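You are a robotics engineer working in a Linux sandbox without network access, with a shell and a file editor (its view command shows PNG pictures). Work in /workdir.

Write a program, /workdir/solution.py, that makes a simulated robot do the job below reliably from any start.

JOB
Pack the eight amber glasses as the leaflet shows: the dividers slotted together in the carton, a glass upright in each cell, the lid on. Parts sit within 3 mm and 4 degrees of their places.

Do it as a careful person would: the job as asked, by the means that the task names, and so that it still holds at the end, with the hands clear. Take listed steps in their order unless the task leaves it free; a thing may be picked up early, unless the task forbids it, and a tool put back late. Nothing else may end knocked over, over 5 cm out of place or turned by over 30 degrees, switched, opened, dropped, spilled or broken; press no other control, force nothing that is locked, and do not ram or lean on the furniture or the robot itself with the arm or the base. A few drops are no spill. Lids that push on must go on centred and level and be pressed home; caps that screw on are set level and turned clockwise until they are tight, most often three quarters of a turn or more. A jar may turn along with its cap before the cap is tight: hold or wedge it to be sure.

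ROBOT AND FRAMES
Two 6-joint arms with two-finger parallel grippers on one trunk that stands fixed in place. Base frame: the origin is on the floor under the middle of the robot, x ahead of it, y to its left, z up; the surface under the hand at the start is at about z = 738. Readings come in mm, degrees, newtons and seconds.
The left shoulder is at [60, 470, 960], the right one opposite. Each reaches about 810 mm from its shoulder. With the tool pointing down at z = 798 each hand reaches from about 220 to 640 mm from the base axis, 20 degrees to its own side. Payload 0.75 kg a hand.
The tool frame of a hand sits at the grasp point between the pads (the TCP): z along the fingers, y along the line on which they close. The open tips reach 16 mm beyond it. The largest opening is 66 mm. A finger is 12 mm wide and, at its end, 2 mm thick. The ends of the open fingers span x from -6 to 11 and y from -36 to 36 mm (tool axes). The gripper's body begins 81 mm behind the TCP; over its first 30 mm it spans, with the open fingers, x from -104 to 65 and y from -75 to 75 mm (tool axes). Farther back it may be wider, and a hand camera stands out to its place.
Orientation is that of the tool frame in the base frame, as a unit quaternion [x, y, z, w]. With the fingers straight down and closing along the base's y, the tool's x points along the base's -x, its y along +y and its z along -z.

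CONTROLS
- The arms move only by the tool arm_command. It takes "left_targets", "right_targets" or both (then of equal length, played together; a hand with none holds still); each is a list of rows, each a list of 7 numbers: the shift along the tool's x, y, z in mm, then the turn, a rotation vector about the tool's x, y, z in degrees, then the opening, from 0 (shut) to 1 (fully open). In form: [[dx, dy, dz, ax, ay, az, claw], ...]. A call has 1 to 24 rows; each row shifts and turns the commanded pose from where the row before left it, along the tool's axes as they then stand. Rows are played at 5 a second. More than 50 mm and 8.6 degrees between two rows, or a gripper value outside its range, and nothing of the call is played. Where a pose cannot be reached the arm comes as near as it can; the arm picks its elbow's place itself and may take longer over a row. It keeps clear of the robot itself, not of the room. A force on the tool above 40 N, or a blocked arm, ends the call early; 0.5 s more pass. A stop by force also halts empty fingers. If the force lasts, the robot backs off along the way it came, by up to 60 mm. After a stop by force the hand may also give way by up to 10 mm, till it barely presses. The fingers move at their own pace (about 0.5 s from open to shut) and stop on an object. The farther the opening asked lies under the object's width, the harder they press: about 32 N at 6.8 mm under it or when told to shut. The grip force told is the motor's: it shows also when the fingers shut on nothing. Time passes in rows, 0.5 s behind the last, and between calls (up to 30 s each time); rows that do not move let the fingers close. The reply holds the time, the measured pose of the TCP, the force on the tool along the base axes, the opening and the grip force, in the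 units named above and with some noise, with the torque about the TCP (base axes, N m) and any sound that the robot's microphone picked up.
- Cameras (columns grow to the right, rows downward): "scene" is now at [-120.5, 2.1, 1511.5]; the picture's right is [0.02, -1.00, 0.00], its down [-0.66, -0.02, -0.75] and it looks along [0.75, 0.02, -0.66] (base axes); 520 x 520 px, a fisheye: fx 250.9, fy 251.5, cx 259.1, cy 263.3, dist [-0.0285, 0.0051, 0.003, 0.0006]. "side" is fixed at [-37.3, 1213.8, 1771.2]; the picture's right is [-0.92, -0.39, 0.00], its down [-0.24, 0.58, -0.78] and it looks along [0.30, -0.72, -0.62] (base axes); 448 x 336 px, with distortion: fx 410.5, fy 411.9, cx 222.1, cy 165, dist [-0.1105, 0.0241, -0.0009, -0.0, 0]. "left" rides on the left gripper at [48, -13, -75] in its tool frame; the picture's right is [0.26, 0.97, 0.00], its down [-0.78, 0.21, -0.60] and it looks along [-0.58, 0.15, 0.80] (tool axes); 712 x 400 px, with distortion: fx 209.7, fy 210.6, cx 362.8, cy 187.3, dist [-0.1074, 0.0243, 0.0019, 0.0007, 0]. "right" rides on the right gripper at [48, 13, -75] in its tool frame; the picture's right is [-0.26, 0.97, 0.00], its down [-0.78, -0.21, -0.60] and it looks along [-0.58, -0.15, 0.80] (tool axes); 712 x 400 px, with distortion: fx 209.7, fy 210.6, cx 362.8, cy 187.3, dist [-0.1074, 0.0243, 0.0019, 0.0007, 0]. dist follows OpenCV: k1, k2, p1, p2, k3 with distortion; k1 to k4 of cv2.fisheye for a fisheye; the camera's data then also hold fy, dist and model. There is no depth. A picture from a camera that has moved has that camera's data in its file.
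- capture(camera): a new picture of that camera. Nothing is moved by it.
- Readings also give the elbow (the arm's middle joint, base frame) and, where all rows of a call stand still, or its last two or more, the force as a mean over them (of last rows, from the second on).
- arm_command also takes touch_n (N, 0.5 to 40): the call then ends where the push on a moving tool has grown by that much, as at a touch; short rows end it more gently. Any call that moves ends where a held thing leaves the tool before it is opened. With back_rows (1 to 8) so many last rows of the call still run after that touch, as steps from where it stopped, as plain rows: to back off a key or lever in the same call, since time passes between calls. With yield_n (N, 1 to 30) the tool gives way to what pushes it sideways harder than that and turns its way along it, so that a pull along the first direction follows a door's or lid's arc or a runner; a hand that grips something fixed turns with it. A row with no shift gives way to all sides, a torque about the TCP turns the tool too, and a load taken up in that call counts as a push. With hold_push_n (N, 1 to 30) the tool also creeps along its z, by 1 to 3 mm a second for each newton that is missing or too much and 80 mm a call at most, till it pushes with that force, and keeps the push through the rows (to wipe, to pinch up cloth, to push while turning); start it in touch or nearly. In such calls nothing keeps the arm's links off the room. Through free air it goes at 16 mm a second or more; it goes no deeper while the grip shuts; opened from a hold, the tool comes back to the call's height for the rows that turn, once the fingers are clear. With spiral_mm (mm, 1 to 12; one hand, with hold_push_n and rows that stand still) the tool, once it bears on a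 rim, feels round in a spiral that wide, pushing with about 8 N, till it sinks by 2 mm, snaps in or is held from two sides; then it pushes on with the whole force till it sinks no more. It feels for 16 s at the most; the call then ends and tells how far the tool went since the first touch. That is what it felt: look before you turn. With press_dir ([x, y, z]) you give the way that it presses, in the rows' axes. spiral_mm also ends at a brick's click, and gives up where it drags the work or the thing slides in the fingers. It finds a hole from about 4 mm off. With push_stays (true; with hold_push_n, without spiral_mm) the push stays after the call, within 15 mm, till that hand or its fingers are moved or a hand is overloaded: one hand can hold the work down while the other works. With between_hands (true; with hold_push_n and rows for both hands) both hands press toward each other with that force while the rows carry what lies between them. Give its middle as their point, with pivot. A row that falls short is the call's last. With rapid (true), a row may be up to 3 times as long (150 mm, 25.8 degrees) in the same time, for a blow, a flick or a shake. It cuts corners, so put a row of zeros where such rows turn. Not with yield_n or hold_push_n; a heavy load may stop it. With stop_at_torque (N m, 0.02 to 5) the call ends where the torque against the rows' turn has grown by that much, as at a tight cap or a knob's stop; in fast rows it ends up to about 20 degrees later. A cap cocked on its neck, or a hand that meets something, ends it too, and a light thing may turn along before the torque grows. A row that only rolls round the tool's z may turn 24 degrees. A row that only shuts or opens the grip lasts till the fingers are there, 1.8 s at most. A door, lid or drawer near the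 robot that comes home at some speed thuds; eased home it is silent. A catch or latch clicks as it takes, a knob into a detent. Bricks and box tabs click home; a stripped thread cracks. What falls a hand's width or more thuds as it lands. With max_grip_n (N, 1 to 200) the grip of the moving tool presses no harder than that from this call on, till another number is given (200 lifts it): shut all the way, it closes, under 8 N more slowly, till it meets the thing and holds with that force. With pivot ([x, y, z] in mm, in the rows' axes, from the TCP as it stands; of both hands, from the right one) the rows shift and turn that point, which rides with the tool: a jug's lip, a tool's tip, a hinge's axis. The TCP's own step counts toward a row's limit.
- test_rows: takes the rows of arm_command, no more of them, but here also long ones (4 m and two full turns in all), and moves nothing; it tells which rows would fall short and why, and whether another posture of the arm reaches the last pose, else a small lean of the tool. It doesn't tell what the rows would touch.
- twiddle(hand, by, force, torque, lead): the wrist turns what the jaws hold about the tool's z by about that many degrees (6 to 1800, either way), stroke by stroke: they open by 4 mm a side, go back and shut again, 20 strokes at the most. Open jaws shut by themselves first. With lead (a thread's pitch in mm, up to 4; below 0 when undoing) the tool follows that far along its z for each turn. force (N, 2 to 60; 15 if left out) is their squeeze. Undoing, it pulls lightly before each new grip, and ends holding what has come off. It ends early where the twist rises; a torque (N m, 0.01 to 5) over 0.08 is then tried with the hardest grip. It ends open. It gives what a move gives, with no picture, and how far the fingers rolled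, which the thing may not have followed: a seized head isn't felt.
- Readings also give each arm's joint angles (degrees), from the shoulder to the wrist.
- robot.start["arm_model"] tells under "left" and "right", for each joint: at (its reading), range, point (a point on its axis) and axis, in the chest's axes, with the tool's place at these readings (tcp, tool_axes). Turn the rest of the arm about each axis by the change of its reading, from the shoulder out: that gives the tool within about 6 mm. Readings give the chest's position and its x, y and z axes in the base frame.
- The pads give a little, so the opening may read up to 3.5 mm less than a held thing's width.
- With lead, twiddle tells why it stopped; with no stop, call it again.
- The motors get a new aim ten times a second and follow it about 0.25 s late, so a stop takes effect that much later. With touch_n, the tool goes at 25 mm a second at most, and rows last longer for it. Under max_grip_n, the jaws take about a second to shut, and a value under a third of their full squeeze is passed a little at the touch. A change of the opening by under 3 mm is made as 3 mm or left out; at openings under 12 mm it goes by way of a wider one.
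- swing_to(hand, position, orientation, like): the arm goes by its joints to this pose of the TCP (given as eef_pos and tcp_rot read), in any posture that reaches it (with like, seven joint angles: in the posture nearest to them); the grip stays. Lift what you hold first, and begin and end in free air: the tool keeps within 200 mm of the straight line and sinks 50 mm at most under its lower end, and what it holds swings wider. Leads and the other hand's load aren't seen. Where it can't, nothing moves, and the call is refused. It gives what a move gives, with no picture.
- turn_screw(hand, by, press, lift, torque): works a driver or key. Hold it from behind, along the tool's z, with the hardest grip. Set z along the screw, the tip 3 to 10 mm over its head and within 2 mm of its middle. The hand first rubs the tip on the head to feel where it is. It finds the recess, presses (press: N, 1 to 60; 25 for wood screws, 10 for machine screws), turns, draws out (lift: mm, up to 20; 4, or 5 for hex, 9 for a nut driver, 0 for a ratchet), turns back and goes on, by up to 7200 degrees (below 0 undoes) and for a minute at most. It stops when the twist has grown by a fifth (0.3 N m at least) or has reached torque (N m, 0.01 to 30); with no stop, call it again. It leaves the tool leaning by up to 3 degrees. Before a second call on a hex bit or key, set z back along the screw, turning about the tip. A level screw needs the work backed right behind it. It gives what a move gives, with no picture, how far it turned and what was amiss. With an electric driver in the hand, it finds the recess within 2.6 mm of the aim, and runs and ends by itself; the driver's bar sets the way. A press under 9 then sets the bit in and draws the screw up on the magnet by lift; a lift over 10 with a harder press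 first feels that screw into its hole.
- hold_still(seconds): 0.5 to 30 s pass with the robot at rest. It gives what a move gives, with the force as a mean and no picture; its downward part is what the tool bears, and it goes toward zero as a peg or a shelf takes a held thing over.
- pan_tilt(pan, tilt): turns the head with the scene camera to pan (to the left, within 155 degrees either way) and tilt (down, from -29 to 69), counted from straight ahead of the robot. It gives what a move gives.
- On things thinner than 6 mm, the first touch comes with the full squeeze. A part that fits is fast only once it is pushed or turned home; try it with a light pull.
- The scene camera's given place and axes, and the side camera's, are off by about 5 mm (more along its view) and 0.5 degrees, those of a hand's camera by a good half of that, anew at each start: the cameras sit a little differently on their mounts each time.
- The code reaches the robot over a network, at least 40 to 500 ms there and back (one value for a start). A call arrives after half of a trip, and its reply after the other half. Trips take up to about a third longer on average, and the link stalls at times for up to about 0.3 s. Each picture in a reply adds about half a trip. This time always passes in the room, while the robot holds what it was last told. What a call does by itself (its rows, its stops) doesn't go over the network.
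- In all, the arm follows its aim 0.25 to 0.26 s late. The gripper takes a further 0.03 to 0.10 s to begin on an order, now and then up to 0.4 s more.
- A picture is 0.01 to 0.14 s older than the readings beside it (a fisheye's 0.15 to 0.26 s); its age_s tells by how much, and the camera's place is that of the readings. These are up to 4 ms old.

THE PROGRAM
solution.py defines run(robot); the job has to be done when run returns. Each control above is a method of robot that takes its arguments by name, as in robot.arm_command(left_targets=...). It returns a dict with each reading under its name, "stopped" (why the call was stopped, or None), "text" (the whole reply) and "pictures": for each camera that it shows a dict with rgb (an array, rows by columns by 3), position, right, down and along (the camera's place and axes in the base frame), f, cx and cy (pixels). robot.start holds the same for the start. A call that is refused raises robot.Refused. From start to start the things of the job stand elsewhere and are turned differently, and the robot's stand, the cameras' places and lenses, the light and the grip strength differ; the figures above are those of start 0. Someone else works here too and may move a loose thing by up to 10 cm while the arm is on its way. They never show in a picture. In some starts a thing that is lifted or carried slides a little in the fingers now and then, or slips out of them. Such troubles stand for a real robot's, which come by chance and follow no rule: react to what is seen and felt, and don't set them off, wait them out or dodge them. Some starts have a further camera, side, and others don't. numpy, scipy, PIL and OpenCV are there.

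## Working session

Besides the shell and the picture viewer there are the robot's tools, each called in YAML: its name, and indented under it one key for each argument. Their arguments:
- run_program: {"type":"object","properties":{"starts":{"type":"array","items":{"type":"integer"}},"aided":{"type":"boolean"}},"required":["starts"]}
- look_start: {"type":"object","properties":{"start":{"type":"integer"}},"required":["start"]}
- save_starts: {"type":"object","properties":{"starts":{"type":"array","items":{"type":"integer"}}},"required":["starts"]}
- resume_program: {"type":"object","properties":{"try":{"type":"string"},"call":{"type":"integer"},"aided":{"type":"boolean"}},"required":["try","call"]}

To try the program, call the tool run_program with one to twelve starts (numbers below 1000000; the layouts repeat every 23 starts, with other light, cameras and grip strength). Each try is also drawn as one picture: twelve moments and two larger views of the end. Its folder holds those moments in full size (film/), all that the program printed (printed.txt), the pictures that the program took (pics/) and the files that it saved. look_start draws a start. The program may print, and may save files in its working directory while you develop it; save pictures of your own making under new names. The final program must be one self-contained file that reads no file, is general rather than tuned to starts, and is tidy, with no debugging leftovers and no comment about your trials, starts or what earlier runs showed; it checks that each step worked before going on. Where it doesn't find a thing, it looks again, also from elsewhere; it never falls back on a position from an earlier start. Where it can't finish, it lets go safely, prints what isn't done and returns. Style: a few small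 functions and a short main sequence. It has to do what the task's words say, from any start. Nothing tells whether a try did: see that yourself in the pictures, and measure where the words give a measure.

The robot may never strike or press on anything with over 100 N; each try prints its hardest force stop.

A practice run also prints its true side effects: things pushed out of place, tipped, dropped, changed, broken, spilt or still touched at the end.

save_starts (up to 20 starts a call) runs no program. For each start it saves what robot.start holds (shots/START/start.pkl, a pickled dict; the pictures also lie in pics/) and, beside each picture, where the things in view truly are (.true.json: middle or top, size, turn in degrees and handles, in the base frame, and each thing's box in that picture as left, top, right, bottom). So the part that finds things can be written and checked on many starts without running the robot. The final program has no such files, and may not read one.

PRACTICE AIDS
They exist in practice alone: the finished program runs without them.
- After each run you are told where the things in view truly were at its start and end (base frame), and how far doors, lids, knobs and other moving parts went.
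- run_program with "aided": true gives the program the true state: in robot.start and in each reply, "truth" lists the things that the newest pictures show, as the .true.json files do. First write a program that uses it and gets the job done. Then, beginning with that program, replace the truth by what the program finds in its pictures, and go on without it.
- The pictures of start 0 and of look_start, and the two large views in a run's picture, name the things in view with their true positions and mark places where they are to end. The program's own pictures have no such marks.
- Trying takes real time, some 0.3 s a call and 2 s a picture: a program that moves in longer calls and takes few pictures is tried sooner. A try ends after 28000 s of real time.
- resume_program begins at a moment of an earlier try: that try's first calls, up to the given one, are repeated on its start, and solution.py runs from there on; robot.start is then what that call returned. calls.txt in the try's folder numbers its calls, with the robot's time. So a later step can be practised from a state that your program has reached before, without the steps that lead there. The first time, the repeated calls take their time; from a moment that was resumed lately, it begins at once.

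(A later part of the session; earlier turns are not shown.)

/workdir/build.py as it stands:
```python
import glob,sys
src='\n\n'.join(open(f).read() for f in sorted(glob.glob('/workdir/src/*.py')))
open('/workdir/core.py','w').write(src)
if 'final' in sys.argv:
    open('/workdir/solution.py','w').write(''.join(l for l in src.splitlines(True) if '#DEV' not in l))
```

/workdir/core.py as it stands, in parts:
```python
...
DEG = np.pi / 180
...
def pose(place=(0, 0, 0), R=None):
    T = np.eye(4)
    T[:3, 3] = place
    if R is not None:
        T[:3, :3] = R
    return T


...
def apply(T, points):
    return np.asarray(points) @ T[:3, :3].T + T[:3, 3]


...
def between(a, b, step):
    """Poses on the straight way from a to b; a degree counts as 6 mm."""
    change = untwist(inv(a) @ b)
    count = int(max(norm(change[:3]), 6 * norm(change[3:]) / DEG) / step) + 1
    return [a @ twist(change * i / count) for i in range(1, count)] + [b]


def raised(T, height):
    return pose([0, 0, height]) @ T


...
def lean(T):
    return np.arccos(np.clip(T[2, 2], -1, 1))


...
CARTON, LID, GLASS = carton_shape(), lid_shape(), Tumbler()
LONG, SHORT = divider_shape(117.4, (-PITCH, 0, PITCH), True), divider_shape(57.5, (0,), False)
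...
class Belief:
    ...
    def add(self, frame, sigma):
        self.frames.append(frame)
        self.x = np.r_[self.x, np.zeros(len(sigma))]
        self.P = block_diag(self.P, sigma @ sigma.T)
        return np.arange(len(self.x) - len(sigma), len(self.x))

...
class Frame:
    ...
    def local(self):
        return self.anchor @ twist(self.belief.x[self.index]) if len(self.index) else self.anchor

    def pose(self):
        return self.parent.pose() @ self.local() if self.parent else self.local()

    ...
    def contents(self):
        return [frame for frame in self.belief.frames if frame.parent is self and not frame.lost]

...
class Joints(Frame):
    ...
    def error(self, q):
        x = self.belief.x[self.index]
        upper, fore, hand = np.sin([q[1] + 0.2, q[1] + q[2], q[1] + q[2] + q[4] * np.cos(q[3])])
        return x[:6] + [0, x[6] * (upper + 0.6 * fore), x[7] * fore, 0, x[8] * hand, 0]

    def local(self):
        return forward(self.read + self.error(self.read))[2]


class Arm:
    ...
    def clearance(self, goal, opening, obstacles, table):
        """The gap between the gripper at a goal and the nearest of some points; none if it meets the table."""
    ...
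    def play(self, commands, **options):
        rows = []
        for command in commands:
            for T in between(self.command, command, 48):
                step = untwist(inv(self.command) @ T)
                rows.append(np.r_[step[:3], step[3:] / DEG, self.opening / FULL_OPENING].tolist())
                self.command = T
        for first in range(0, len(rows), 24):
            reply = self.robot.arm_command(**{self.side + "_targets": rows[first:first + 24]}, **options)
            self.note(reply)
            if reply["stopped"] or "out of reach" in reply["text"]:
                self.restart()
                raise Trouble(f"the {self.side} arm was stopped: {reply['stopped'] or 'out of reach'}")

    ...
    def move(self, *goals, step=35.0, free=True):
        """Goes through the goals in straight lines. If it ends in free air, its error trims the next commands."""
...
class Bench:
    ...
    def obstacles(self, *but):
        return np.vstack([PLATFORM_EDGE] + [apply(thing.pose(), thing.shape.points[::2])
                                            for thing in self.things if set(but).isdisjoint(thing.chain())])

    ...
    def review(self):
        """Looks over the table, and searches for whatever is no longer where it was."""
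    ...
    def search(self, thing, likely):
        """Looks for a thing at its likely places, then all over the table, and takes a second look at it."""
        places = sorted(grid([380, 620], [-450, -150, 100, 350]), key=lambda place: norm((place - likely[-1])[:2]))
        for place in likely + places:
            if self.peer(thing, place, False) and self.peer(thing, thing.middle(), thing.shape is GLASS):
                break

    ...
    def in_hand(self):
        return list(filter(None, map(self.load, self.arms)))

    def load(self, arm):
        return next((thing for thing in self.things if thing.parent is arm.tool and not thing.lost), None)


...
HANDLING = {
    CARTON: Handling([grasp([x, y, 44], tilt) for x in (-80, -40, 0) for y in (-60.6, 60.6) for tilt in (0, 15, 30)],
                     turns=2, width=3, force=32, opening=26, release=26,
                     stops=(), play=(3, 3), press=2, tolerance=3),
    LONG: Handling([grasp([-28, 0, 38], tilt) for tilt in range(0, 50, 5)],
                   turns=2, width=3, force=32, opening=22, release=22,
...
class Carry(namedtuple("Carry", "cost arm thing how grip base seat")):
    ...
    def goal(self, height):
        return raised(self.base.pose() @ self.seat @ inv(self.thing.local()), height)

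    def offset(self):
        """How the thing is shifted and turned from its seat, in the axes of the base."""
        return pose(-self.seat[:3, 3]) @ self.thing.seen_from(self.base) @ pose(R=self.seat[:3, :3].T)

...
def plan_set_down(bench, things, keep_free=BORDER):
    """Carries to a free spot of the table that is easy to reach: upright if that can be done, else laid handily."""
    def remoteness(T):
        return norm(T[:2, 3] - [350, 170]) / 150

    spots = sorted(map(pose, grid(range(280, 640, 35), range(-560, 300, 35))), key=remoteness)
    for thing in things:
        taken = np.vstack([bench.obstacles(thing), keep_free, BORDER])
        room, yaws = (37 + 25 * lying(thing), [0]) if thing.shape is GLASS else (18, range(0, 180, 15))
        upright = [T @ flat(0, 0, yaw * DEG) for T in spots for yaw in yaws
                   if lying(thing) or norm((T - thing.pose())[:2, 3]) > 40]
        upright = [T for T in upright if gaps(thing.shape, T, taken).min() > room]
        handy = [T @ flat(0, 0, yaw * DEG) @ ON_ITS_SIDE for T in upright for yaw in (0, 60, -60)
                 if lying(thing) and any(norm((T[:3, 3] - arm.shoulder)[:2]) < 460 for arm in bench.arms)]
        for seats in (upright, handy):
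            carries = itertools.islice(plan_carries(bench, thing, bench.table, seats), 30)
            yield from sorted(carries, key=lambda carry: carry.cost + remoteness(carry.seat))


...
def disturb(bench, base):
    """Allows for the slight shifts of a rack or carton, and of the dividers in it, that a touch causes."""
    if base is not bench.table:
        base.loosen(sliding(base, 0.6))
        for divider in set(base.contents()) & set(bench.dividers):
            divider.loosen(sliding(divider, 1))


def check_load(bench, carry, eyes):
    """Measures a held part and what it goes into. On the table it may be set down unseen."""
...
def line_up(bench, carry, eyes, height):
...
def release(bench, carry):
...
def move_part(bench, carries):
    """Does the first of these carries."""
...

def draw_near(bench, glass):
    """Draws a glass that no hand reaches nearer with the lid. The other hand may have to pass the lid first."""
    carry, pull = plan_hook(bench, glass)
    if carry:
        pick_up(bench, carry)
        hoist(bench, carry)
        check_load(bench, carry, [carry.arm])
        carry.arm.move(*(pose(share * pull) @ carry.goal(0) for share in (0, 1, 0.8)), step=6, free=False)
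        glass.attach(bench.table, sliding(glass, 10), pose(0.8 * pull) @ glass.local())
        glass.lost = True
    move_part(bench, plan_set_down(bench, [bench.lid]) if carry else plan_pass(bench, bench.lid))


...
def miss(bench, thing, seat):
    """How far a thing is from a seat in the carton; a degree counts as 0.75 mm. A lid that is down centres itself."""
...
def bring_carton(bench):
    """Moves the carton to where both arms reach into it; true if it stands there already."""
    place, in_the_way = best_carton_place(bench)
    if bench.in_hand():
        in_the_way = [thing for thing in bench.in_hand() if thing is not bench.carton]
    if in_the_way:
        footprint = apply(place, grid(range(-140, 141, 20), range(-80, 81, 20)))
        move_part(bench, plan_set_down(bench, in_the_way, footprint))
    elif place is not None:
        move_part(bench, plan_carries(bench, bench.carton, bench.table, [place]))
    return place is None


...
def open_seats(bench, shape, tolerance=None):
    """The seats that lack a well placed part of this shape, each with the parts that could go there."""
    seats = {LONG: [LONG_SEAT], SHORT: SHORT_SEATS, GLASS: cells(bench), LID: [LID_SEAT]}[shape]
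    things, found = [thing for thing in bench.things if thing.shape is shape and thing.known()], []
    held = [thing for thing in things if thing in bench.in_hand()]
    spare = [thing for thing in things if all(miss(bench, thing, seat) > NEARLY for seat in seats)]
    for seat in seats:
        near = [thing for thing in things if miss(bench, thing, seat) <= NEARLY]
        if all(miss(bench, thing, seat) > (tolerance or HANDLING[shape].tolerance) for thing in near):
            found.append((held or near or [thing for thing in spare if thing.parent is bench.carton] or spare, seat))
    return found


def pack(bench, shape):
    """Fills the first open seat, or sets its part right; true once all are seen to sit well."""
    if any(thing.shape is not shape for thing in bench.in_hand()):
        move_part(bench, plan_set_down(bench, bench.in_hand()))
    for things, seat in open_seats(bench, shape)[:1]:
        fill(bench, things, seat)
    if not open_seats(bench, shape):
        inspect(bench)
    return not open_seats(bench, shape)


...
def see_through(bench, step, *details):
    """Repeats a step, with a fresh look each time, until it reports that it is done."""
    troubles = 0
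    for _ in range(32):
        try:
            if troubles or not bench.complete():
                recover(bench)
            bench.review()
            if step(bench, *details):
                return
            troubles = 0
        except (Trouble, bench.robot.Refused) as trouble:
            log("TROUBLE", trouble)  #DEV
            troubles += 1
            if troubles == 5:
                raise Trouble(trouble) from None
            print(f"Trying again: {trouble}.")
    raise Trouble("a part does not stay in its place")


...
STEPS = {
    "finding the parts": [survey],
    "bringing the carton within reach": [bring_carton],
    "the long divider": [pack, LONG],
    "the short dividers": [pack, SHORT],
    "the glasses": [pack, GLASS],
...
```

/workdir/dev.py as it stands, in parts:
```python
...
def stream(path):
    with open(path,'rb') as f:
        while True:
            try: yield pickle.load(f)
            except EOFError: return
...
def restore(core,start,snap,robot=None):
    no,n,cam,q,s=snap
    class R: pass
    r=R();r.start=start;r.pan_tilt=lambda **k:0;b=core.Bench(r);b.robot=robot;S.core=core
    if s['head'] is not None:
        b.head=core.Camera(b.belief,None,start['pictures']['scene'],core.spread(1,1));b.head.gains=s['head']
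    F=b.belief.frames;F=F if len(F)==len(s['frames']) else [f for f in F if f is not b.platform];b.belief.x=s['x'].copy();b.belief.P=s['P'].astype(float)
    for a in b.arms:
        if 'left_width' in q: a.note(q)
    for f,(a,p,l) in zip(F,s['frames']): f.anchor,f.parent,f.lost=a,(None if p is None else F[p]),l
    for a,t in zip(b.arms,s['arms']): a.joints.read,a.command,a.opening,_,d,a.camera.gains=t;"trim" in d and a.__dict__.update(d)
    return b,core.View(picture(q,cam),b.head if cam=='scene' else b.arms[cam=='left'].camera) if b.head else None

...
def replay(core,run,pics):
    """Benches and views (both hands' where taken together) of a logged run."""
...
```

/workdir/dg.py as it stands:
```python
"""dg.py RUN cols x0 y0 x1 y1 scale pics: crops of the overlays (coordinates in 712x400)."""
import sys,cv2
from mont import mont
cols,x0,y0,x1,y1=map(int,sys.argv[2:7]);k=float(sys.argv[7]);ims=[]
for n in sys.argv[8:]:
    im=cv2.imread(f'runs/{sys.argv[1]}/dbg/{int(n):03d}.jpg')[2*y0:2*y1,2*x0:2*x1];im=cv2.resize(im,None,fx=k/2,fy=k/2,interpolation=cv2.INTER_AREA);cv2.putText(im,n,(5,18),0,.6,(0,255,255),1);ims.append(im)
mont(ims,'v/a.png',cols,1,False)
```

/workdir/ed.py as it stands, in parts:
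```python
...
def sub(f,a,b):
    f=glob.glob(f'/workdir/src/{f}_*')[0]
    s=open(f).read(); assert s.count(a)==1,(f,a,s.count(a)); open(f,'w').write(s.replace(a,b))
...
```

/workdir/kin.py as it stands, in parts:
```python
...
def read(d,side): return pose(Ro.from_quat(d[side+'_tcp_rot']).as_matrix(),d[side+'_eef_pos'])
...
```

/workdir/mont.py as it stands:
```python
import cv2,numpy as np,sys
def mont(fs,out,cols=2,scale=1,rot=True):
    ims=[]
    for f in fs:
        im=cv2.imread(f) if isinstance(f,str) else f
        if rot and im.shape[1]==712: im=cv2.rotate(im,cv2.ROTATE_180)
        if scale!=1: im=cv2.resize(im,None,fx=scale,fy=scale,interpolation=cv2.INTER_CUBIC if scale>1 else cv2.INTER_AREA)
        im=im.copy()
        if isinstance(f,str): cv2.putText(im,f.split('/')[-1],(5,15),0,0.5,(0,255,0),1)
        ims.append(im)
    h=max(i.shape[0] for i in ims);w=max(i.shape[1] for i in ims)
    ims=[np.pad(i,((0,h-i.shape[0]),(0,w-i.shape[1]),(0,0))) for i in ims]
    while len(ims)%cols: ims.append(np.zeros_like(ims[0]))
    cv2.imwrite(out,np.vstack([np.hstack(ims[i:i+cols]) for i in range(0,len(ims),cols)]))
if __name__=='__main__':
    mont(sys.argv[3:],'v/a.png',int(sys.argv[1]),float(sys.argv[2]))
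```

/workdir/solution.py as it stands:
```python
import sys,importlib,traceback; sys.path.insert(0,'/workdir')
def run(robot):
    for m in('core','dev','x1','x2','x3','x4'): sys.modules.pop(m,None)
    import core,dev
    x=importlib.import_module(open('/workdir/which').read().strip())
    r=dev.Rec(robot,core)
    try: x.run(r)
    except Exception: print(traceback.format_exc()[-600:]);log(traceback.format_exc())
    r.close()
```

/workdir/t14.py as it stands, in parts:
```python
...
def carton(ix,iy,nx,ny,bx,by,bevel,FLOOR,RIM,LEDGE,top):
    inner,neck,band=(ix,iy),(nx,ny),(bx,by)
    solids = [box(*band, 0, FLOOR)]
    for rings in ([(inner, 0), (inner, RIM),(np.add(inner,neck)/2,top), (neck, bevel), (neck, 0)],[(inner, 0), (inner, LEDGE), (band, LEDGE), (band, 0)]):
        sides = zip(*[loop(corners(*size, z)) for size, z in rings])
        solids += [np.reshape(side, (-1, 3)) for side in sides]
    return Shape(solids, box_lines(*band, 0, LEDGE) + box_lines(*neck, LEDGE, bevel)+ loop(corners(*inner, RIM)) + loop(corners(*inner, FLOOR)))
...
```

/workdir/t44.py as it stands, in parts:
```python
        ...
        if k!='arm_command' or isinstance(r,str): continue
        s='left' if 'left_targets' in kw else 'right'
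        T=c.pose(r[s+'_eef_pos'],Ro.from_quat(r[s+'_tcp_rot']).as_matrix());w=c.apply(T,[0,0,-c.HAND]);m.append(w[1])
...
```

View /workdir/v/a.png

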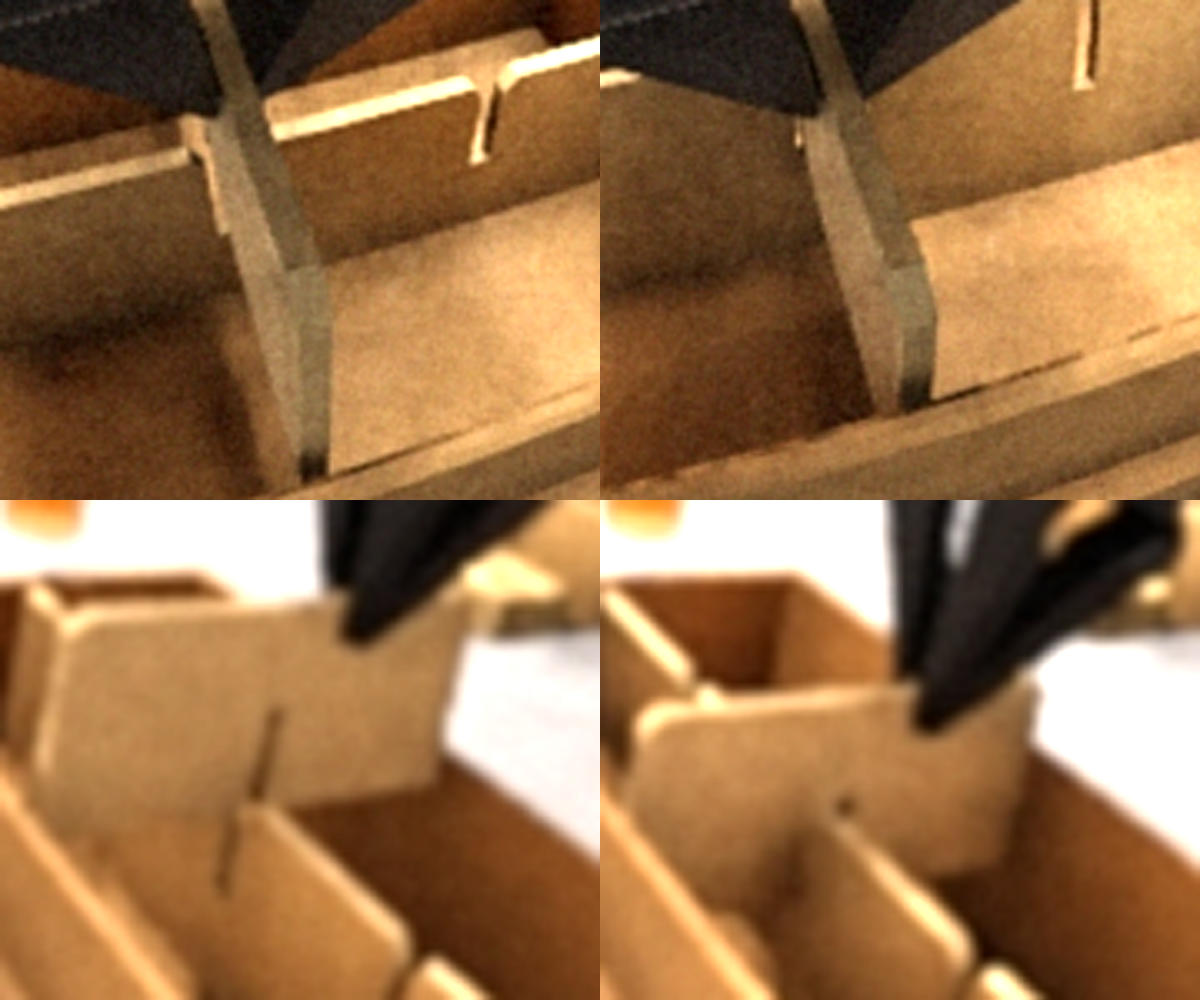

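```bash
cd /workdir; cat > t46.py <<'E'
"""Catches of short dividers."""
import glob,re,numpy as np,sys
N=0;A=[]
for f in sorted(sum([glob.glob(f'runs/{r}*/log.txt') for r in sys.argv[1:]],[])):
    L=open(f).read().split('== CARRY ');k=0
    for c in L[1:]:
        if not c.startswith('short'): continue
        k+=1;rows=c.split('\n');o=[(i,np.array(list(map(float,re.findall(r'offset \[(.*)\]',r)[0].split())))) for i,r in enumerate(rows) if '] offset' in r]
        if len(o)<3: continue
        N+=1
        for (i,a),(j,b) in zip(o,o[1:]):
            if 44<a[2]<50.1 and b[2]<45:
                m=re.search(r'long (SLID )?(\S+) \S+ \[(.*?)\]',rows[j-1]);A.append([k,*a[:2],*b[:3],float(m[3].split()[1]) if m else 0])
                if b[2]>19 or m and m[1]: print(f[5:17],k,a[:3],b,m and m[0])
A=np.array(A);print(N,len(A));print('first: long dy',np.percentile(np.abs(A[A[:,0]==1,6]),[50,90,99]),'sd47',A[:,1:3].std(0),'sd16',A[:,3:5].std(0))
E
python3 t46.py 02 03
```

```text
024_start220 1 [ 1.9 -0.9 45.6] [ 3.2 -1.6 24.3 -0.4  0.   0.9] long 56/38 e148,121,116 [.4 -.3 -.1 0 -.1 0]
025_start210 2 [-0.7 -0.5 47. ] [ 0.7 -0.2 20.  -0.6 -0.3  0. ] long 53/41 e143,106,111 [.1 .1 -.1 0 -.1 .1]
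025_start210 3 [-0.5 -1.2 49.1] [ -2.3 -12.4  24.1  -0.3  -0.7  -1.5] long SLID 28/42 e1,58,71 [.4 4.3 0 -.1 0 -.3]
025_start231 1 [-0.2  0.8 47.8] [ 0.2  1.1 16.5 -0.1 -0.2 -0.1] long SLID 44/35 e9,83,84 [.1 4.7 -.3 -.1 0 .1]
027_start248 1 [ 0.1  0.  46.9] [ 1.4  0.  15.4  0.3 -0.3  0. ] long SLID 49/32 e12,89,89 [1.2 -4.5 -.3 .2 0 .1]
030_start265 3 [ 1.1 -1.3 47.5] [ 0.8  0.3 19.1  1.9 -0.3  1.4] long 35/43 e124,91,93 [0 -.5 0 0 0 -.3]
032_start281 1 [ 0.5 -0.7 46.5] [ 0.2 -0.3 16.1 -0.1  0.3 -0.3] long SLID 58/42 e20,117,114 [-.2 -3 -.2 .2 0 .2]
033_start316 1 [-0.7 -1.2 47.1] [-2.4 -0.1 15.2  0.   0.3 -0.2] long SLID 56/37 e72,103,98 [-2.4 -.9 -.1 -.1 0 -.2]
033_start321 1 [-1.1 -0.7 47.5] [-2.7 -0.6 24.  -0.6  0.5  0.3] long SLID 28/50 e-37,70,83 [.8 6.3 -.2 -.2 0 -.3]
033_start321 1 [-0.3 -0.2 47.7] [ 2.1 -1.7 15.6  0.4 -0.2  0.1] long SLID 3/4 e-290,-231,-231 [0 0 0 0 0 0.]
033_start321 9 [ 0.1  0.5 46.7] [ 0.2 -1.  15.2 -0.3 -0.1  0. ] long SLID 4/3 e-279,-268,-268 [0 0 0 0 0 0.]
353 351
first: long dy [0.5   1.93  4.682] sd47 [0.78964379 0.65267789] sd16 [0.84973209 1.05339522]
```

```bash
cd /workdir; export OPENBLAS_NUM_THREADS=1; cat > /tmp/e.py <<'E'
from ed import *
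between('h','def feed_in(','def release(','''def lower(bench, carry, eyes, height, sway):
    """Lowers a part, swaying it so far along the carton against its error; true if it gets down to the height."""
    aside = pose(-np.sign(carry.offset()[0, 3]) * sway * carry.base.pose()[:3, 0])
    detour = 3 * [aside @ carry.goal(height)] if sway else []
    carry.arm.move(*detour, carry.goal(height), step=2 if carry.thing.shape is SHORT else 5, free=False)
    disturb(bench, carry.base)
    check_load(bench, carry, eyes)
    return carry.offset()[2, 3] < height + 3 and lean(carry.offset()) < 3 * DEG


def feed_in(bench, carry, eyes):
    """Lowers a part into the carton stop by stop; false if it catches. Slots that are half engaged are eased on."""
    above, *stops = carry.how.stops
    line_up(bench, carry, eyes, above)
    for height in stops:
        sways = (0, 3, 4) if carry.thing.shape is SHORT and height == stops[-1] else (0,)
        if not any(lower(bench, carry, eyes, height, sway) for sway in sways):
            carry.arm.move(raised(carry.arm.tool.pose(), above - height), step=4, free=False)
            return False
    return True


''')
E
cat ed.py; python3 - < /tmp/e.py; python3 build.py; grep -n -A3 "^    return True" src/h_handle.py; cat > x3.py <<'E'
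"""Practice: the dividers only, each short one first lowered with a sideways error."""
from core import *
import core,dev,os
def run(robot):
    lo=core.lower;rng=np.random.default_rng();done=set()
    def lower(b,c,e,h,sway):
        if c.thing.shape is SHORT and h==16 and c.thing not in done:
            done.add(c.thing);d=(1 if c.offset()[0,3]>0 else -1)*rng.uniform(2,4);log('PROVOKE',round(d,1))
            c.arm.trim=pose(d*c.base.pose()[:3,0])@c.arm.trim
        if sway: log('SWAY',sway)
        return lo(b,c,e,h,sway)
    core.lower=lower
    for k in list(STEPS)[4:]: del STEPS[k]
    core.run(robot)
E
echo x3 > which; awk -F'[][|]' '$2>=385' runs/033_start300/log.txt | grep -vE "settle|  see$|\] at |grip" | cut -c1-200 | head -60
```

```text
import glob
def sub(f,a,b):
    f=glob.glob(f'/workdir/src/{f}_*')[0]
    s=open(f).read(); assert s.count(a)==1,(f,a,s.count(a)); open(f,'w').write(s.replace(a,b))
def between(f,a,b,new):
    f=glob.glob(f'/workdir/src/{f}_*')[0]
    s=open(f).read(); assert s.count(a)==1,(f,a); i=s.index(a); j=s.index(b,i+len(a)) if b else len(s); open(f,'w').write(s[:i]+new+s[j:])
76:    return True
77-
78-
79-def release(bench, carry):
[388|134]  see carton 55/65 e188,155,155 b34 l71 l44 s57 s85 s76 s57 glass 60/46 e127,95,108 [-.1 -1.2 1.3 -1 0 0]
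[388|134] offset [-1.2 -.9 115.3 -.5 .3 -.2]
[391|136]  see carton 58/69 e197,164,163 b28 l46 l47 s66 s80 s71 s55 glass 68/48 e139,108,109 [-.1 0 .1 -.1 .1 0] g65 g70 g73 g55
[391|136] offset [1.1 .4 62.7 .2 .1 .2]
[394|138]  see carton 57/67 e194,160,159 b46 l53 l41 s77 s80 s55 s64 g42 glass 48/15 e58,31,49 [-.1 .2 .1 .3 .1 0] g66 g53 g58 g35
[394|138] offset [.7 -.5 10.6 .4 .1 0]
[398|138] down [-1.2 -1.5 -.2 -.2 0 -.2]
[403|140]  see c59 c68 b41 l49 l31 s75 s57 s52 s71 g59 glass 61/47 e124,89,87 [-.7 .5 -.2 0 0 0] g57 g66 g72 g67
[403|140] END [-1.9 -1 -.2 0 0 -.2] TRUE [-1.3 -.4 1] 0
[404|141] == CARRY glass right cost 1.9 slant 10 [436.4 -75.4] [437.6 -73.6]
[408|142]  see carton 44 e79,58 l39 s62 s43 s42 glass 50 e61,44 [-.1 -.1 0 0 0 0]
[410|143]  see carton 77 e112,96 l68 s77 s58 s19 g70 glass 59 e74,56 [0 .1 -.1 0 0 0] g72 g69
[415|145]  see carton 80/57 e195,161,160 l68 l45 s69 s57 s38 g60 glass 69/36 e110,74,79 [.8 .7 -.4 .1 -.2 0] g78 g68 g72
[415|145] offset [-1.5 -.4 -.8 .1 -.3 -.1]
[419|145] down [.7 -1 -.6 -.1 -.2 -.1]
[424|147]  see c62 c60 l49 l43 s54 s43 g76 glass 48/35 e92,70,-29 [-.7 -.2 -.1 0 0 0] g75 g59
[424|147] END [-.1 -1.2 -.1 0 0 -.1] TRUE [-.7 -1 1] 0
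[425|148] == CARRY glass right cost 2.1 slant 20 [619.6 -151.1] [385.6 -103.3]
[428|149]  see c77 l91 b57 glass 58 e74,57 [-.7 -.3 0 0 0 0]
[430|150]  see c90 l91 b51 g65 glass 50 e72,55 [0 .2 -.1 0 0 0]
[439|152]  see carton 55/61 e179,140,139 l48 l62 s40 s73 s25 glass 76/67 e169,136,141 [1.2 .4 .3 .3 -.8 0] g69
[439|152] offset [-1 1.1 121.4 .4 -.6 .2]
[442|154]  see carton 79/61 e201,166,167 l56 l62 s52 s67 s79 g61 g63 glass 82/34 e132,94,30 [.1 -.1 -.1 -.1 -.1 0] g49 g67
[442|154] offset [0 -.8 61.6 -.2 0 .3]
[445|156]  see carton 77/59 e196,163,163 l58 l47 s27 s75 s5 g43 g52 glass 74/45 e131,96,96 [.2 .1 -.2 0 0 0] g61 g61
[445|156] offset [1.5 -.6 10.7 -.2 0 .2]
[447|156] down [.7 -.5 -.9 -.2 0 .3]
[452|158]  see c70 c61 l55 l60 s48 s42 s46 g61 glass 63/31 e100,65,65 [.3 -1 -.1 0 0 0] g57 g67
[452|158] END [1.3 -1.3 -.1 0 0 .3] TRUE [.6 -.7 1] 0
[453|159] HOOK None [651.1 -53.2 737.2 0 0 0] 723.1896630275688
[453|159] == CARRY lid right cost 1.3 slant 20 [688.5 -501.3] [370 60.]
[456|160]  see lid 83 e111,93 [.2 -.1 0 0 0 -.1]
[458|161]  see lid 81 e112,95 [.1 .3 0 0 0 .1]
[465|162]  see c43 lid 68 e99,83 [.9 .1 0 -.2 -.5 .1] l45
[465|162] offset [-2.9 1.9 105.6 -.1 -.5 .4]
[467|163]  see c94 lid 86 e115,98 [-.1 0 0 0 0 0] l37 s68 s49 s80 g48 g65
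[467|163] offset [3.2 -2 13.1 -.4 .3 -.3]
[469|163] down [1.2 1.5 -.3 .2 -.3 .2]
[473|164]  see c87 lid 76 e107,90 [-.8 -.3 -.2 0 0 -.1] l38 s65 s76 s70
[473|164] END [.2 .9 -.2 0 0 .1] TRUE [-3.3 3 .4] 0
[473|164] TROUBLE a glass was out of reach
[477|165] HOOK [-55 95.3 0] [651.2 -53.1 737.2 0 0 0] 723.3788772233763
[477|165] == CARRY lid left cost 2.6 slant 40 [370 60.7] [607 23.5]
[479|166]  see c78 lid 87 e114,98 [.2 -.2 -.1 0 0 0] l90
[481|167]  see c92 lid 84 e115,99 [.2 .1 0 .1 0 0] l69 s96 s42 g50 g35
[486|168]  see c62 lid 73 e100,82 [0 -.1 .1 .1 0 0]
[486|168] offset [4.2 3.9 81.7 .2 -.8 0]
[488|168] == CARRY lid left cost 2.0 slant 40 [559.5 97.3] [350 175.]
[491|169]  see lid 83 e113,96 [1.1 -.1 0 .1 -.8 -.2]
[491|169] offset [-2.1 -4.9 107.6 -.5 -.3 -.4]
[493|170]  see c26 lid 88 e117,100 [0 0 0 .1 0 -.1]
[493|170] offset [1.1 .6 16.7 0 .1 -.3]
[495|170] down [-.7 -3 -.6 -.8 -.1 .1]
[499|171]  see c63 lid 84 e113,97 [1 0 -.1 .1 0 0] l25
[499|171] END [-.7 -2.1 -.1 0 -.1 .2] TRUE [0 -6 .4] 0
[499|171] TROUBLE a glass was out of reach
[503|172] locate glass [1.84, 1.82, 1.76, 1.74] [606.6 23.3 736.9 0 0 0]
[505|173]  see c59 l58
[505|173] locate glass [2.03, 1.66, 1.45, 1.41] [606.6 23.3 736.9 0 0 0]
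[507|174]  see c88 l89 s94
```

```bash
cd /workdir; awk -F'[][|]' '$2>=507' runs/033_start300/log.txt | grep -vE "settle|  see$|\] at |grip" | cut -c1-190 | head -60; grep INSPECT runs/033_start300/log.txt | cut -c1-200
```

```text
[507|174]  see c88 l89 s94
[507|174] locate glass [2.02, 1.56, 1.31, 1.26] [610.5 19.5 736.9 0 0 0]
[507|174] == CARRY glass left cost 3.3 slant 36 [606.5 22.4] [334 -133.1]
[509|175]  see c81 l94 s92 glass 76 e94,78 [0 0 -.1 0 0 0]
[511|176]  see c93 l99 glass 60 e83,66 [-.1 .2 0 0 0 0] g67 g58
[519|178]  see carton 74/64 e208,176,174 l53 l88 s56 s82 glass 42/25 e91,56,2 [0 0 .8 -.2 -.4 0] g53
[519|178] offset [-3.3 .2 114.5 -.4 -.6 -.4]
[523|180]  see carton 80/63 e218,182,183 l60 l88 s62 s67 s43 glass 73/44 e137,102,112 [.2 0 0 0 -.1 0] g44 g45 g38
[523|180] offset [.6 .7 61.9 -.1 0 .3]
[526|182]  see carton 67/62 e205,170,171 l43 l87 s34 s73 s36 glass SLID 58/37 e52,23,56 [-2.9 1.7 3.8 1.1 2.1 0] g48 g70 g51 g51 g23
[526|182] offset [-.8 1.8 16.3 2.4 .5 0]
[530|184]  see carton 82/63 e220,186,187 l56 l87 s65 s69 s51 glass 74/47 e143,106,109 [2.8 -1.6 -3.3 -1.1 -2 0] g48 g44 g43
[530|184] offset [1.3 -2.7 59.3 -2.2 -.5 .2]
[533|186]  see carton 79/64 e219,184,184 l34 l89 s68 s64 s53 glass 71/47 e141,107,105 [.2 -.1 -.2 0 -.1 0] g46 g47 g44
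[533|186] offset [0 .4 60.9 .2 -.3 -.2]
[536|188]  see carton 71/63 e210,176,175 l47 l91 s34 s79 s28 glass 42/30 e75,46,40 [-.3 .1 .5 -.2 -.1 0] g47 g61 g51 g66 g28
[536|188] offset [-.3 0 16.4 -.5 0 .1]
[541|190]  see carton 79/62 e216,182,182 l43 l90 s63 s58 s62 glass 73/53 e148,112,115 [.3 -.2 -.4 .1 0 0] g47 g48 g46
[541|190] offset [.3 -.9 63.4 -.2 .1 .1]
[544|192]  see carton 77/59 e209,175,175 l61 l90 s34 s64 s39 glass SLID 49/40 e46,23,53 [-2.2 1.5 4.6 1.2 1.6 0] g48 g42 g58 g9
[544|192] offset [-.2 2.4 16.3 1.8 .3 0]
[550|194]  see carton 78/62 e216,183,182 l41 l90 s70 s67 s55 glass 72/48 e142,109,109 [2.2 -1.6 -4.4 -1.1 -1.5 0] g49 g49 g46
[550|194] offset [-.6 -2.5 59.6 -1.8 0 -.1]
[553|196]  see carton 78/62 e216,182,182 l59 l87 s58 s60 s41 glass 70/48 e142,109,109 [.2 -.1 -.3 0 -.1 0] g50 g49 g59
[553|196] offset [-1.8 .1 63.5 .1 .1 0]
[556|198]  see carton 70/60 e206,172,171 l57 l90 s33 s76 s49 glass SLID 54/40 e38,6,56 [-2.8 1.5 3.1 1.3 2.6 0] g50 g50 g52 g15
[556|198] offset [-.7 1.9 16.8 2.7 .8 0]
[557|198] TROUBLE a part keeps catching on its way in
[562|199] == CARRY glass left cost 2.7 slant 38 [335.1 -133.1] [385.8 -102.5]
[568|201]  see carton 72/69 e209,177,178 l86 b18 l93 l59 s46 s66 s45 glass 41/52 e116,83,78 [1.5 -1 -2.5 -.6 -.8 0] g70 g46
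[568|201] offset [.8 -2.9 116.5 -.8 -.6 -.3]
[576|203]  see carton SLID 47/76 e-14,149,149 [-2.6 7 .1 0 0 -2.3] l90 b37 l50 l64 s31 s12 s75 glass SLID 17/20 e-124,-36,-107 [2.3 -1.8 -4.8 -1.8 -2.5 0] g36 g75 g4 g82 g54
[576|203] TROUBLE a part is not where it should be
[581|204] == CARRY glass left cost 2.6 slant 37 [373 -94.1] [380.1 -96.7]
[587|206]  see carton 55/71 e189,159,155 l88 b17 l42 l54 s21 s8 s42 glass SLID 10/20 e-142,-102,-61 [1.9 -2.2 17 -5 -2.7 0] g66 g6
[587|206] TROUBLE a part is not where it should be
[591|206] == CARRY glass left cost 1.6 slant 37 [381.1 -93.5] [490 140.]
[594|207]  see l80 glass 5 e-73,-92 [0 0 0 0 0 0.]
[594|207] offset [-4.1 2.6 122.2 0 .6 .3]
[596|208]  see l93 glass SLID 9 e-93,-59 [0 0 0 0 0 0.]
[596|208] offset [4.6 -1.1 13.6 -.1 .2 .2]
[598|208] down [.5 -3.4 .8 -.2 -.2 -.1]
[602|209]  see l85 glass SLID 5 e-75,-63 [0 0 0 0 0 0.]
[607|209] FINISHED ['the glasses', 'checking the dividers', 'the lid']
[15|5] INSPECT 
[68|23] INSPECT l[.1 0]-.1=[1.4 .4]0
[192|66] INSPECT l[1.1 -.4].0=[.9 -.5]1 s[.2 .1]-.0=[.9 -.5]1 s[.6 -.4].5=[.8 -.3]1 s[.1 -.4].5=[1.4 .2]1
```

```bash
cd /workdir; python3 dg.py 033_start300 2 180 100 540 400 1.7 180 182 188 187
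```

```text
(no output)
```

View /workdir/v/a.png

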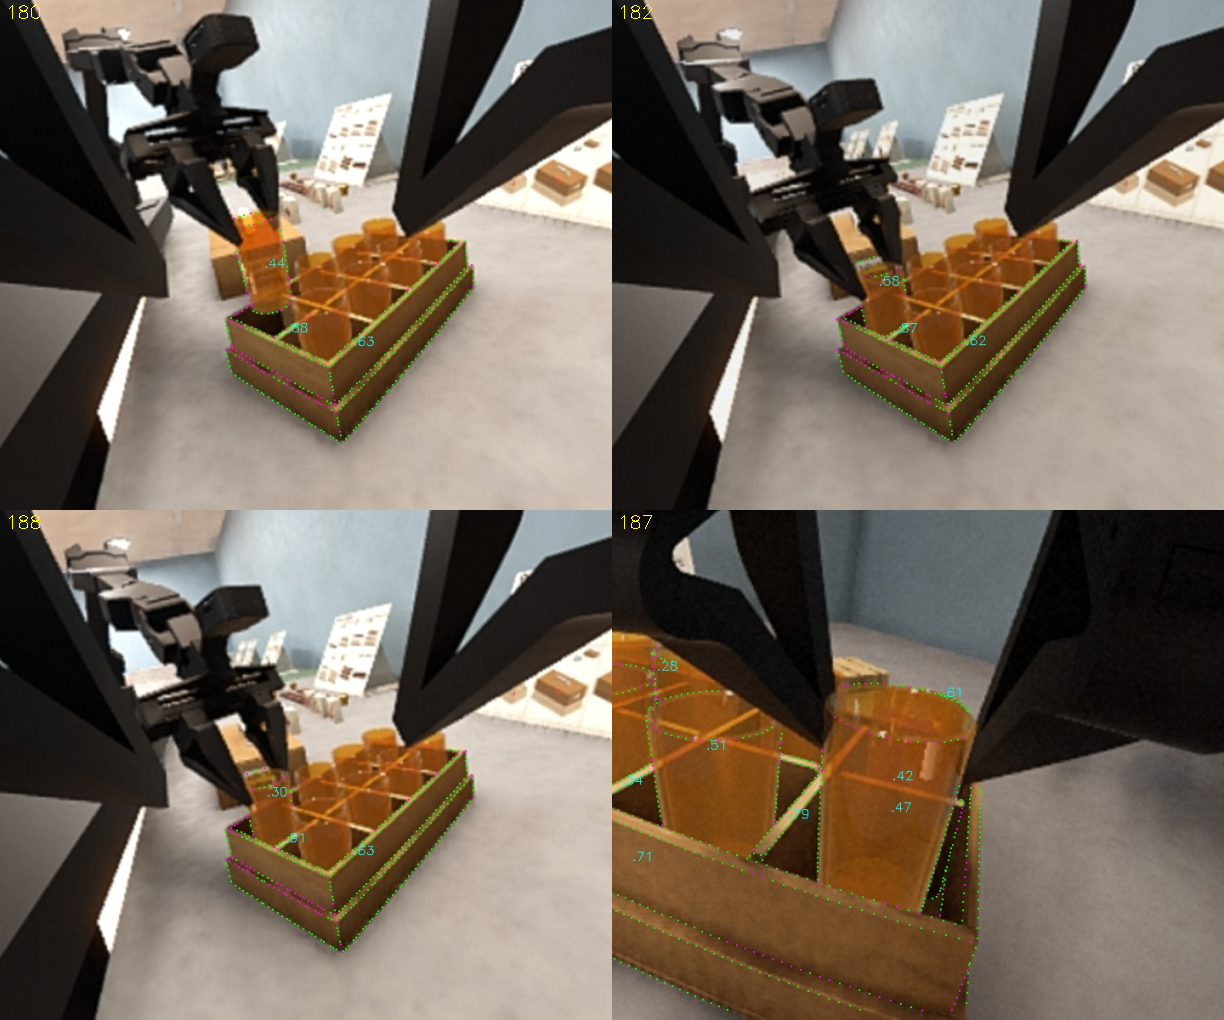

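```bash
cd /workdir; export OPENBLAS_NUM_THREADS=1; python3 - <<'E'
import dev,cv2,core,builtins
from core import *
L=list(dev.stream('runs/033_start300/calls.pkl'))
for n in range(520,556):
    if L[n][0]=='arm_command': print(n,L[n][2]['left_eef_pos'],L[n][2]['left_ft_force'],L[n][2]['left_joint angles'],L[n][2]['left_width'],len(L[n][1]['left_targets']))
for n,b,v in dev.replay(core,'033_start300',[178,182,188,199]):
    a=b.arms[1];g=b.load(a);print(n,'clear',a.clearance(a.tool.pose(),a.width,b.obstacles(g),0),'lid',a.clearance(a.tool.pose(),a.width,apply(b.lid.pose(),LID.points),0),[(t.local()[:2,3]).round(1) for t in b.carton.contents()][4:])
E
awk -F'[][|]' '$2>=511 && $2<=536' runs/033_start300/log.txt | grep -E "settle|\] at |grip"
```

```text
520 [342.5, -121.0, 879.9] [-1.1, 0.5, 2.3] [65.6, 45.8, 0.0, 59.6, -5.6, 41.6, 12.9] 40.0 19
521 [336.7, -122.2, 878.2] [-3.1, 6.3, 0.9] [66.1, 45.6, 0.0, 60.3, -5.8, 41.1, 13.9] 40.0 11
524 [337.4, -122.8, 827.7] [-0.6, 1.2, 2.6] [66.1, 49.9, 0.0, 62.2, -6.7, 35.2, 14.8] 40.0 11
527 [337.1, -123.8, 877.2] [0.4, -1.5, -7.7] [66.3, 46.2, 0.0, 59.2, -6.4, 41.9, 14.3] 40.0 14
528 [337.3, -121.3, 873.6] [2.6, -2.4, 2.1] [66.3, 44.8, 0.0, 63.7, -8.0, 36.6, 15.6] 40.0 8
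531 [336.0, -122.0, 875.9] [-6.9, 12.4, -0.7] [66.2, 45.9, 0.0, 60.1, -5.9, 41.5, 13.5] 40.0 8
534 [336.7, -121.5, 830.8] [0.2, -1.3, 2.9] [66.1, 49.3, 0.0, 62.8, -7.0, 35.0, 15.1] 40.0 11
537 [335.9, -121.4, 884.7] [1.9, -1.6, -6.7] [66.2, 45.0, 0.0, 60.2, -5.9, 41.9, 13.8] 40.0 15
538 [335.7, -123.4, 881.9] [-0.2, -1.7, 3.6] [66.2, 45.8, 0.0, 59.1, -5.4, 42.6, 13.4] 40.0 4
539 [337.3, -122.5, 877.8] [1.2, -2.4, 1.9] [66.1, 45.9, 0.0, 59.7, -5.5, 41.7, 13.5] 40.0 11
542 [337.5, -121.6, 826.2] [0.6, -0.1, 2.8] [66.0, 49.8, 0.0, 62.6, -6.5, 34.8, 14.7] 40.0 12
545 [336.3, -121.5, 875.4] [0.8, -2.5, -6.8] [66.1, 45.7, 0.0, 60.7, -5.8, 40.8, 13.8] 40.0 15
546 [336.8, -119.9, 870.4] [-3.5, 6.5, 0.3] [66.2, 44.8, 0.0, 64.0, -7.2, 36.5, 14.9] 40.0 7
547 [338.8, -122.7, 876.3] [0.9, -2.3, 3.3] [66.0, 45.1, 0.0, 62.4, -6.6, 37.7, 14.3] 40.0 13
548 [336.3, -122.4, 873.6] [0.4, -0.4, 4.2] [66.2, 45.1, 0.0, 62.7, -6.6, 37.7, 14.4] 40.0 11
551 [335.0, -122.7, 878.2] [1.1, -2.1, 2.9] [66.2, 45.8, 0.0, 59.8, -5.5, 41.8, 13.5] 40.0 7
554 [337.7, -122.2, 828.4] [0.8, -1.2, 2.6] [66.0, 49.9, 0.0, 62.0, -6.3, 35.4, 14.4] 40.0 12
178 clear 84.0169 lid 84.0169 [array([ 90.2, -30.4]), array([30. , 28.8]), array([-89. , -29.8]), array([-28.6,  28.7]), array([90.2, 29.6]), array([-31. , -31.3]), array([ 31.5, -30. ])]
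182 clear 2.8348625357809922 lid 84.0169 [array([ 90.2, -30.4]), array([30.1, 28.8]), array([-88.9, -29.8]), array([-28.5,  28.7]), array([90.2, 29.6]), array([-31. , -31.3]), array([ 31.5, -30. ])]
188 clear 4.633948371519416 lid 84.0169 [array([ 90.2, -30.4]), array([30.1, 28.7]), array([-88.9, -29.8]), array([-28.4,  28.7]), array([90.2, 29.6]), array([-31. , -31.3]), array([ 31.5, -30. ])]
199 clear 84.0169 lid 84.0169 [array([ 90.2, -30.5]), array([30.2, 28.7]), array([-88.9, -29.8]), array([-28.4,  28.7]), array([90.2, 29.6]), array([-31. , -31.3]), array([ 31.5, -30. ])]
[512|176]  settle [-.1 -.7 0]
[512|176] at [-.5 -.6 .3 .2 .6 -.1]
[513|176] grip 40.0
[521|178]  settle [6.5 1.1 .9] [.2 -.4 -.7]
[528|182]  settle [.5 .5 -1.4]
[531|184]  settle [-.5 .5 -2.9]
```

```bash
cd /workdir; export OPENBLAS_NUM_THREADS=1; cat > /tmp/e.py <<'E'
from ed import *
sub('h','''    return carry.offset()[2, 3] < height + 3 and lean(carry.offset()) < 3 * DEG
''','''    return max(carry.offset()[2, 3] - height, lean(carry.offset()) / DEG) < (8 if carry.thing.shape is GLASS else 3)
''')
sub('i','''        if all(miss(bench, thing, seat) > (tolerance or HANDLING[shape].tolerance) for thing in near):
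''','''        if all(not held and miss(bench, thing, seat) > (tolerance or HANDLING[shape].tolerance) for thing in near):
''')
sub('h','''def draw_near(''','''def unload(bench):
    if bench.in_hand():
        move_part(bench, plan_set_down(bench, bench.in_hand()))


def draw_near(''')
sub('i','''bench.in_hand()):
        move_part(bench, plan_set_down(bench, bench.in_hand()))
''','''bench.in_hand()):
        unload(bench)
''')
sub('i','''            if bench.in_hand():
                move_part(bench, plan_set_down(bench, bench.in_hand()))
''','''            unload(bench)
''')
sub('i','''            bench.review()
''','''            if troubles == 3:
                unload(bench)
            bench.review()
''')
sub('i','troubles == 5','troubles == 6')
sub('g','range(-560, 300, 35)','range(-455, 300, 35)')
E
python3 - < /tmp/e.py; python3 build.py; python3 t10.py 3; cat which
```

```text
3 23s Gl28:1.3 Cr15:1.1(315,-60,-90) lr0:1.3 sr10:2.4 sr10:2.4 sr10:1.8 gl36:1.8 gl20:1.5 gl10:1.3 gr36:2.1 gl28:2.1 gr36:2.5 gl0:1.4 Gl55:2.1 gl0:1.3 lr0:1.0
x3
```

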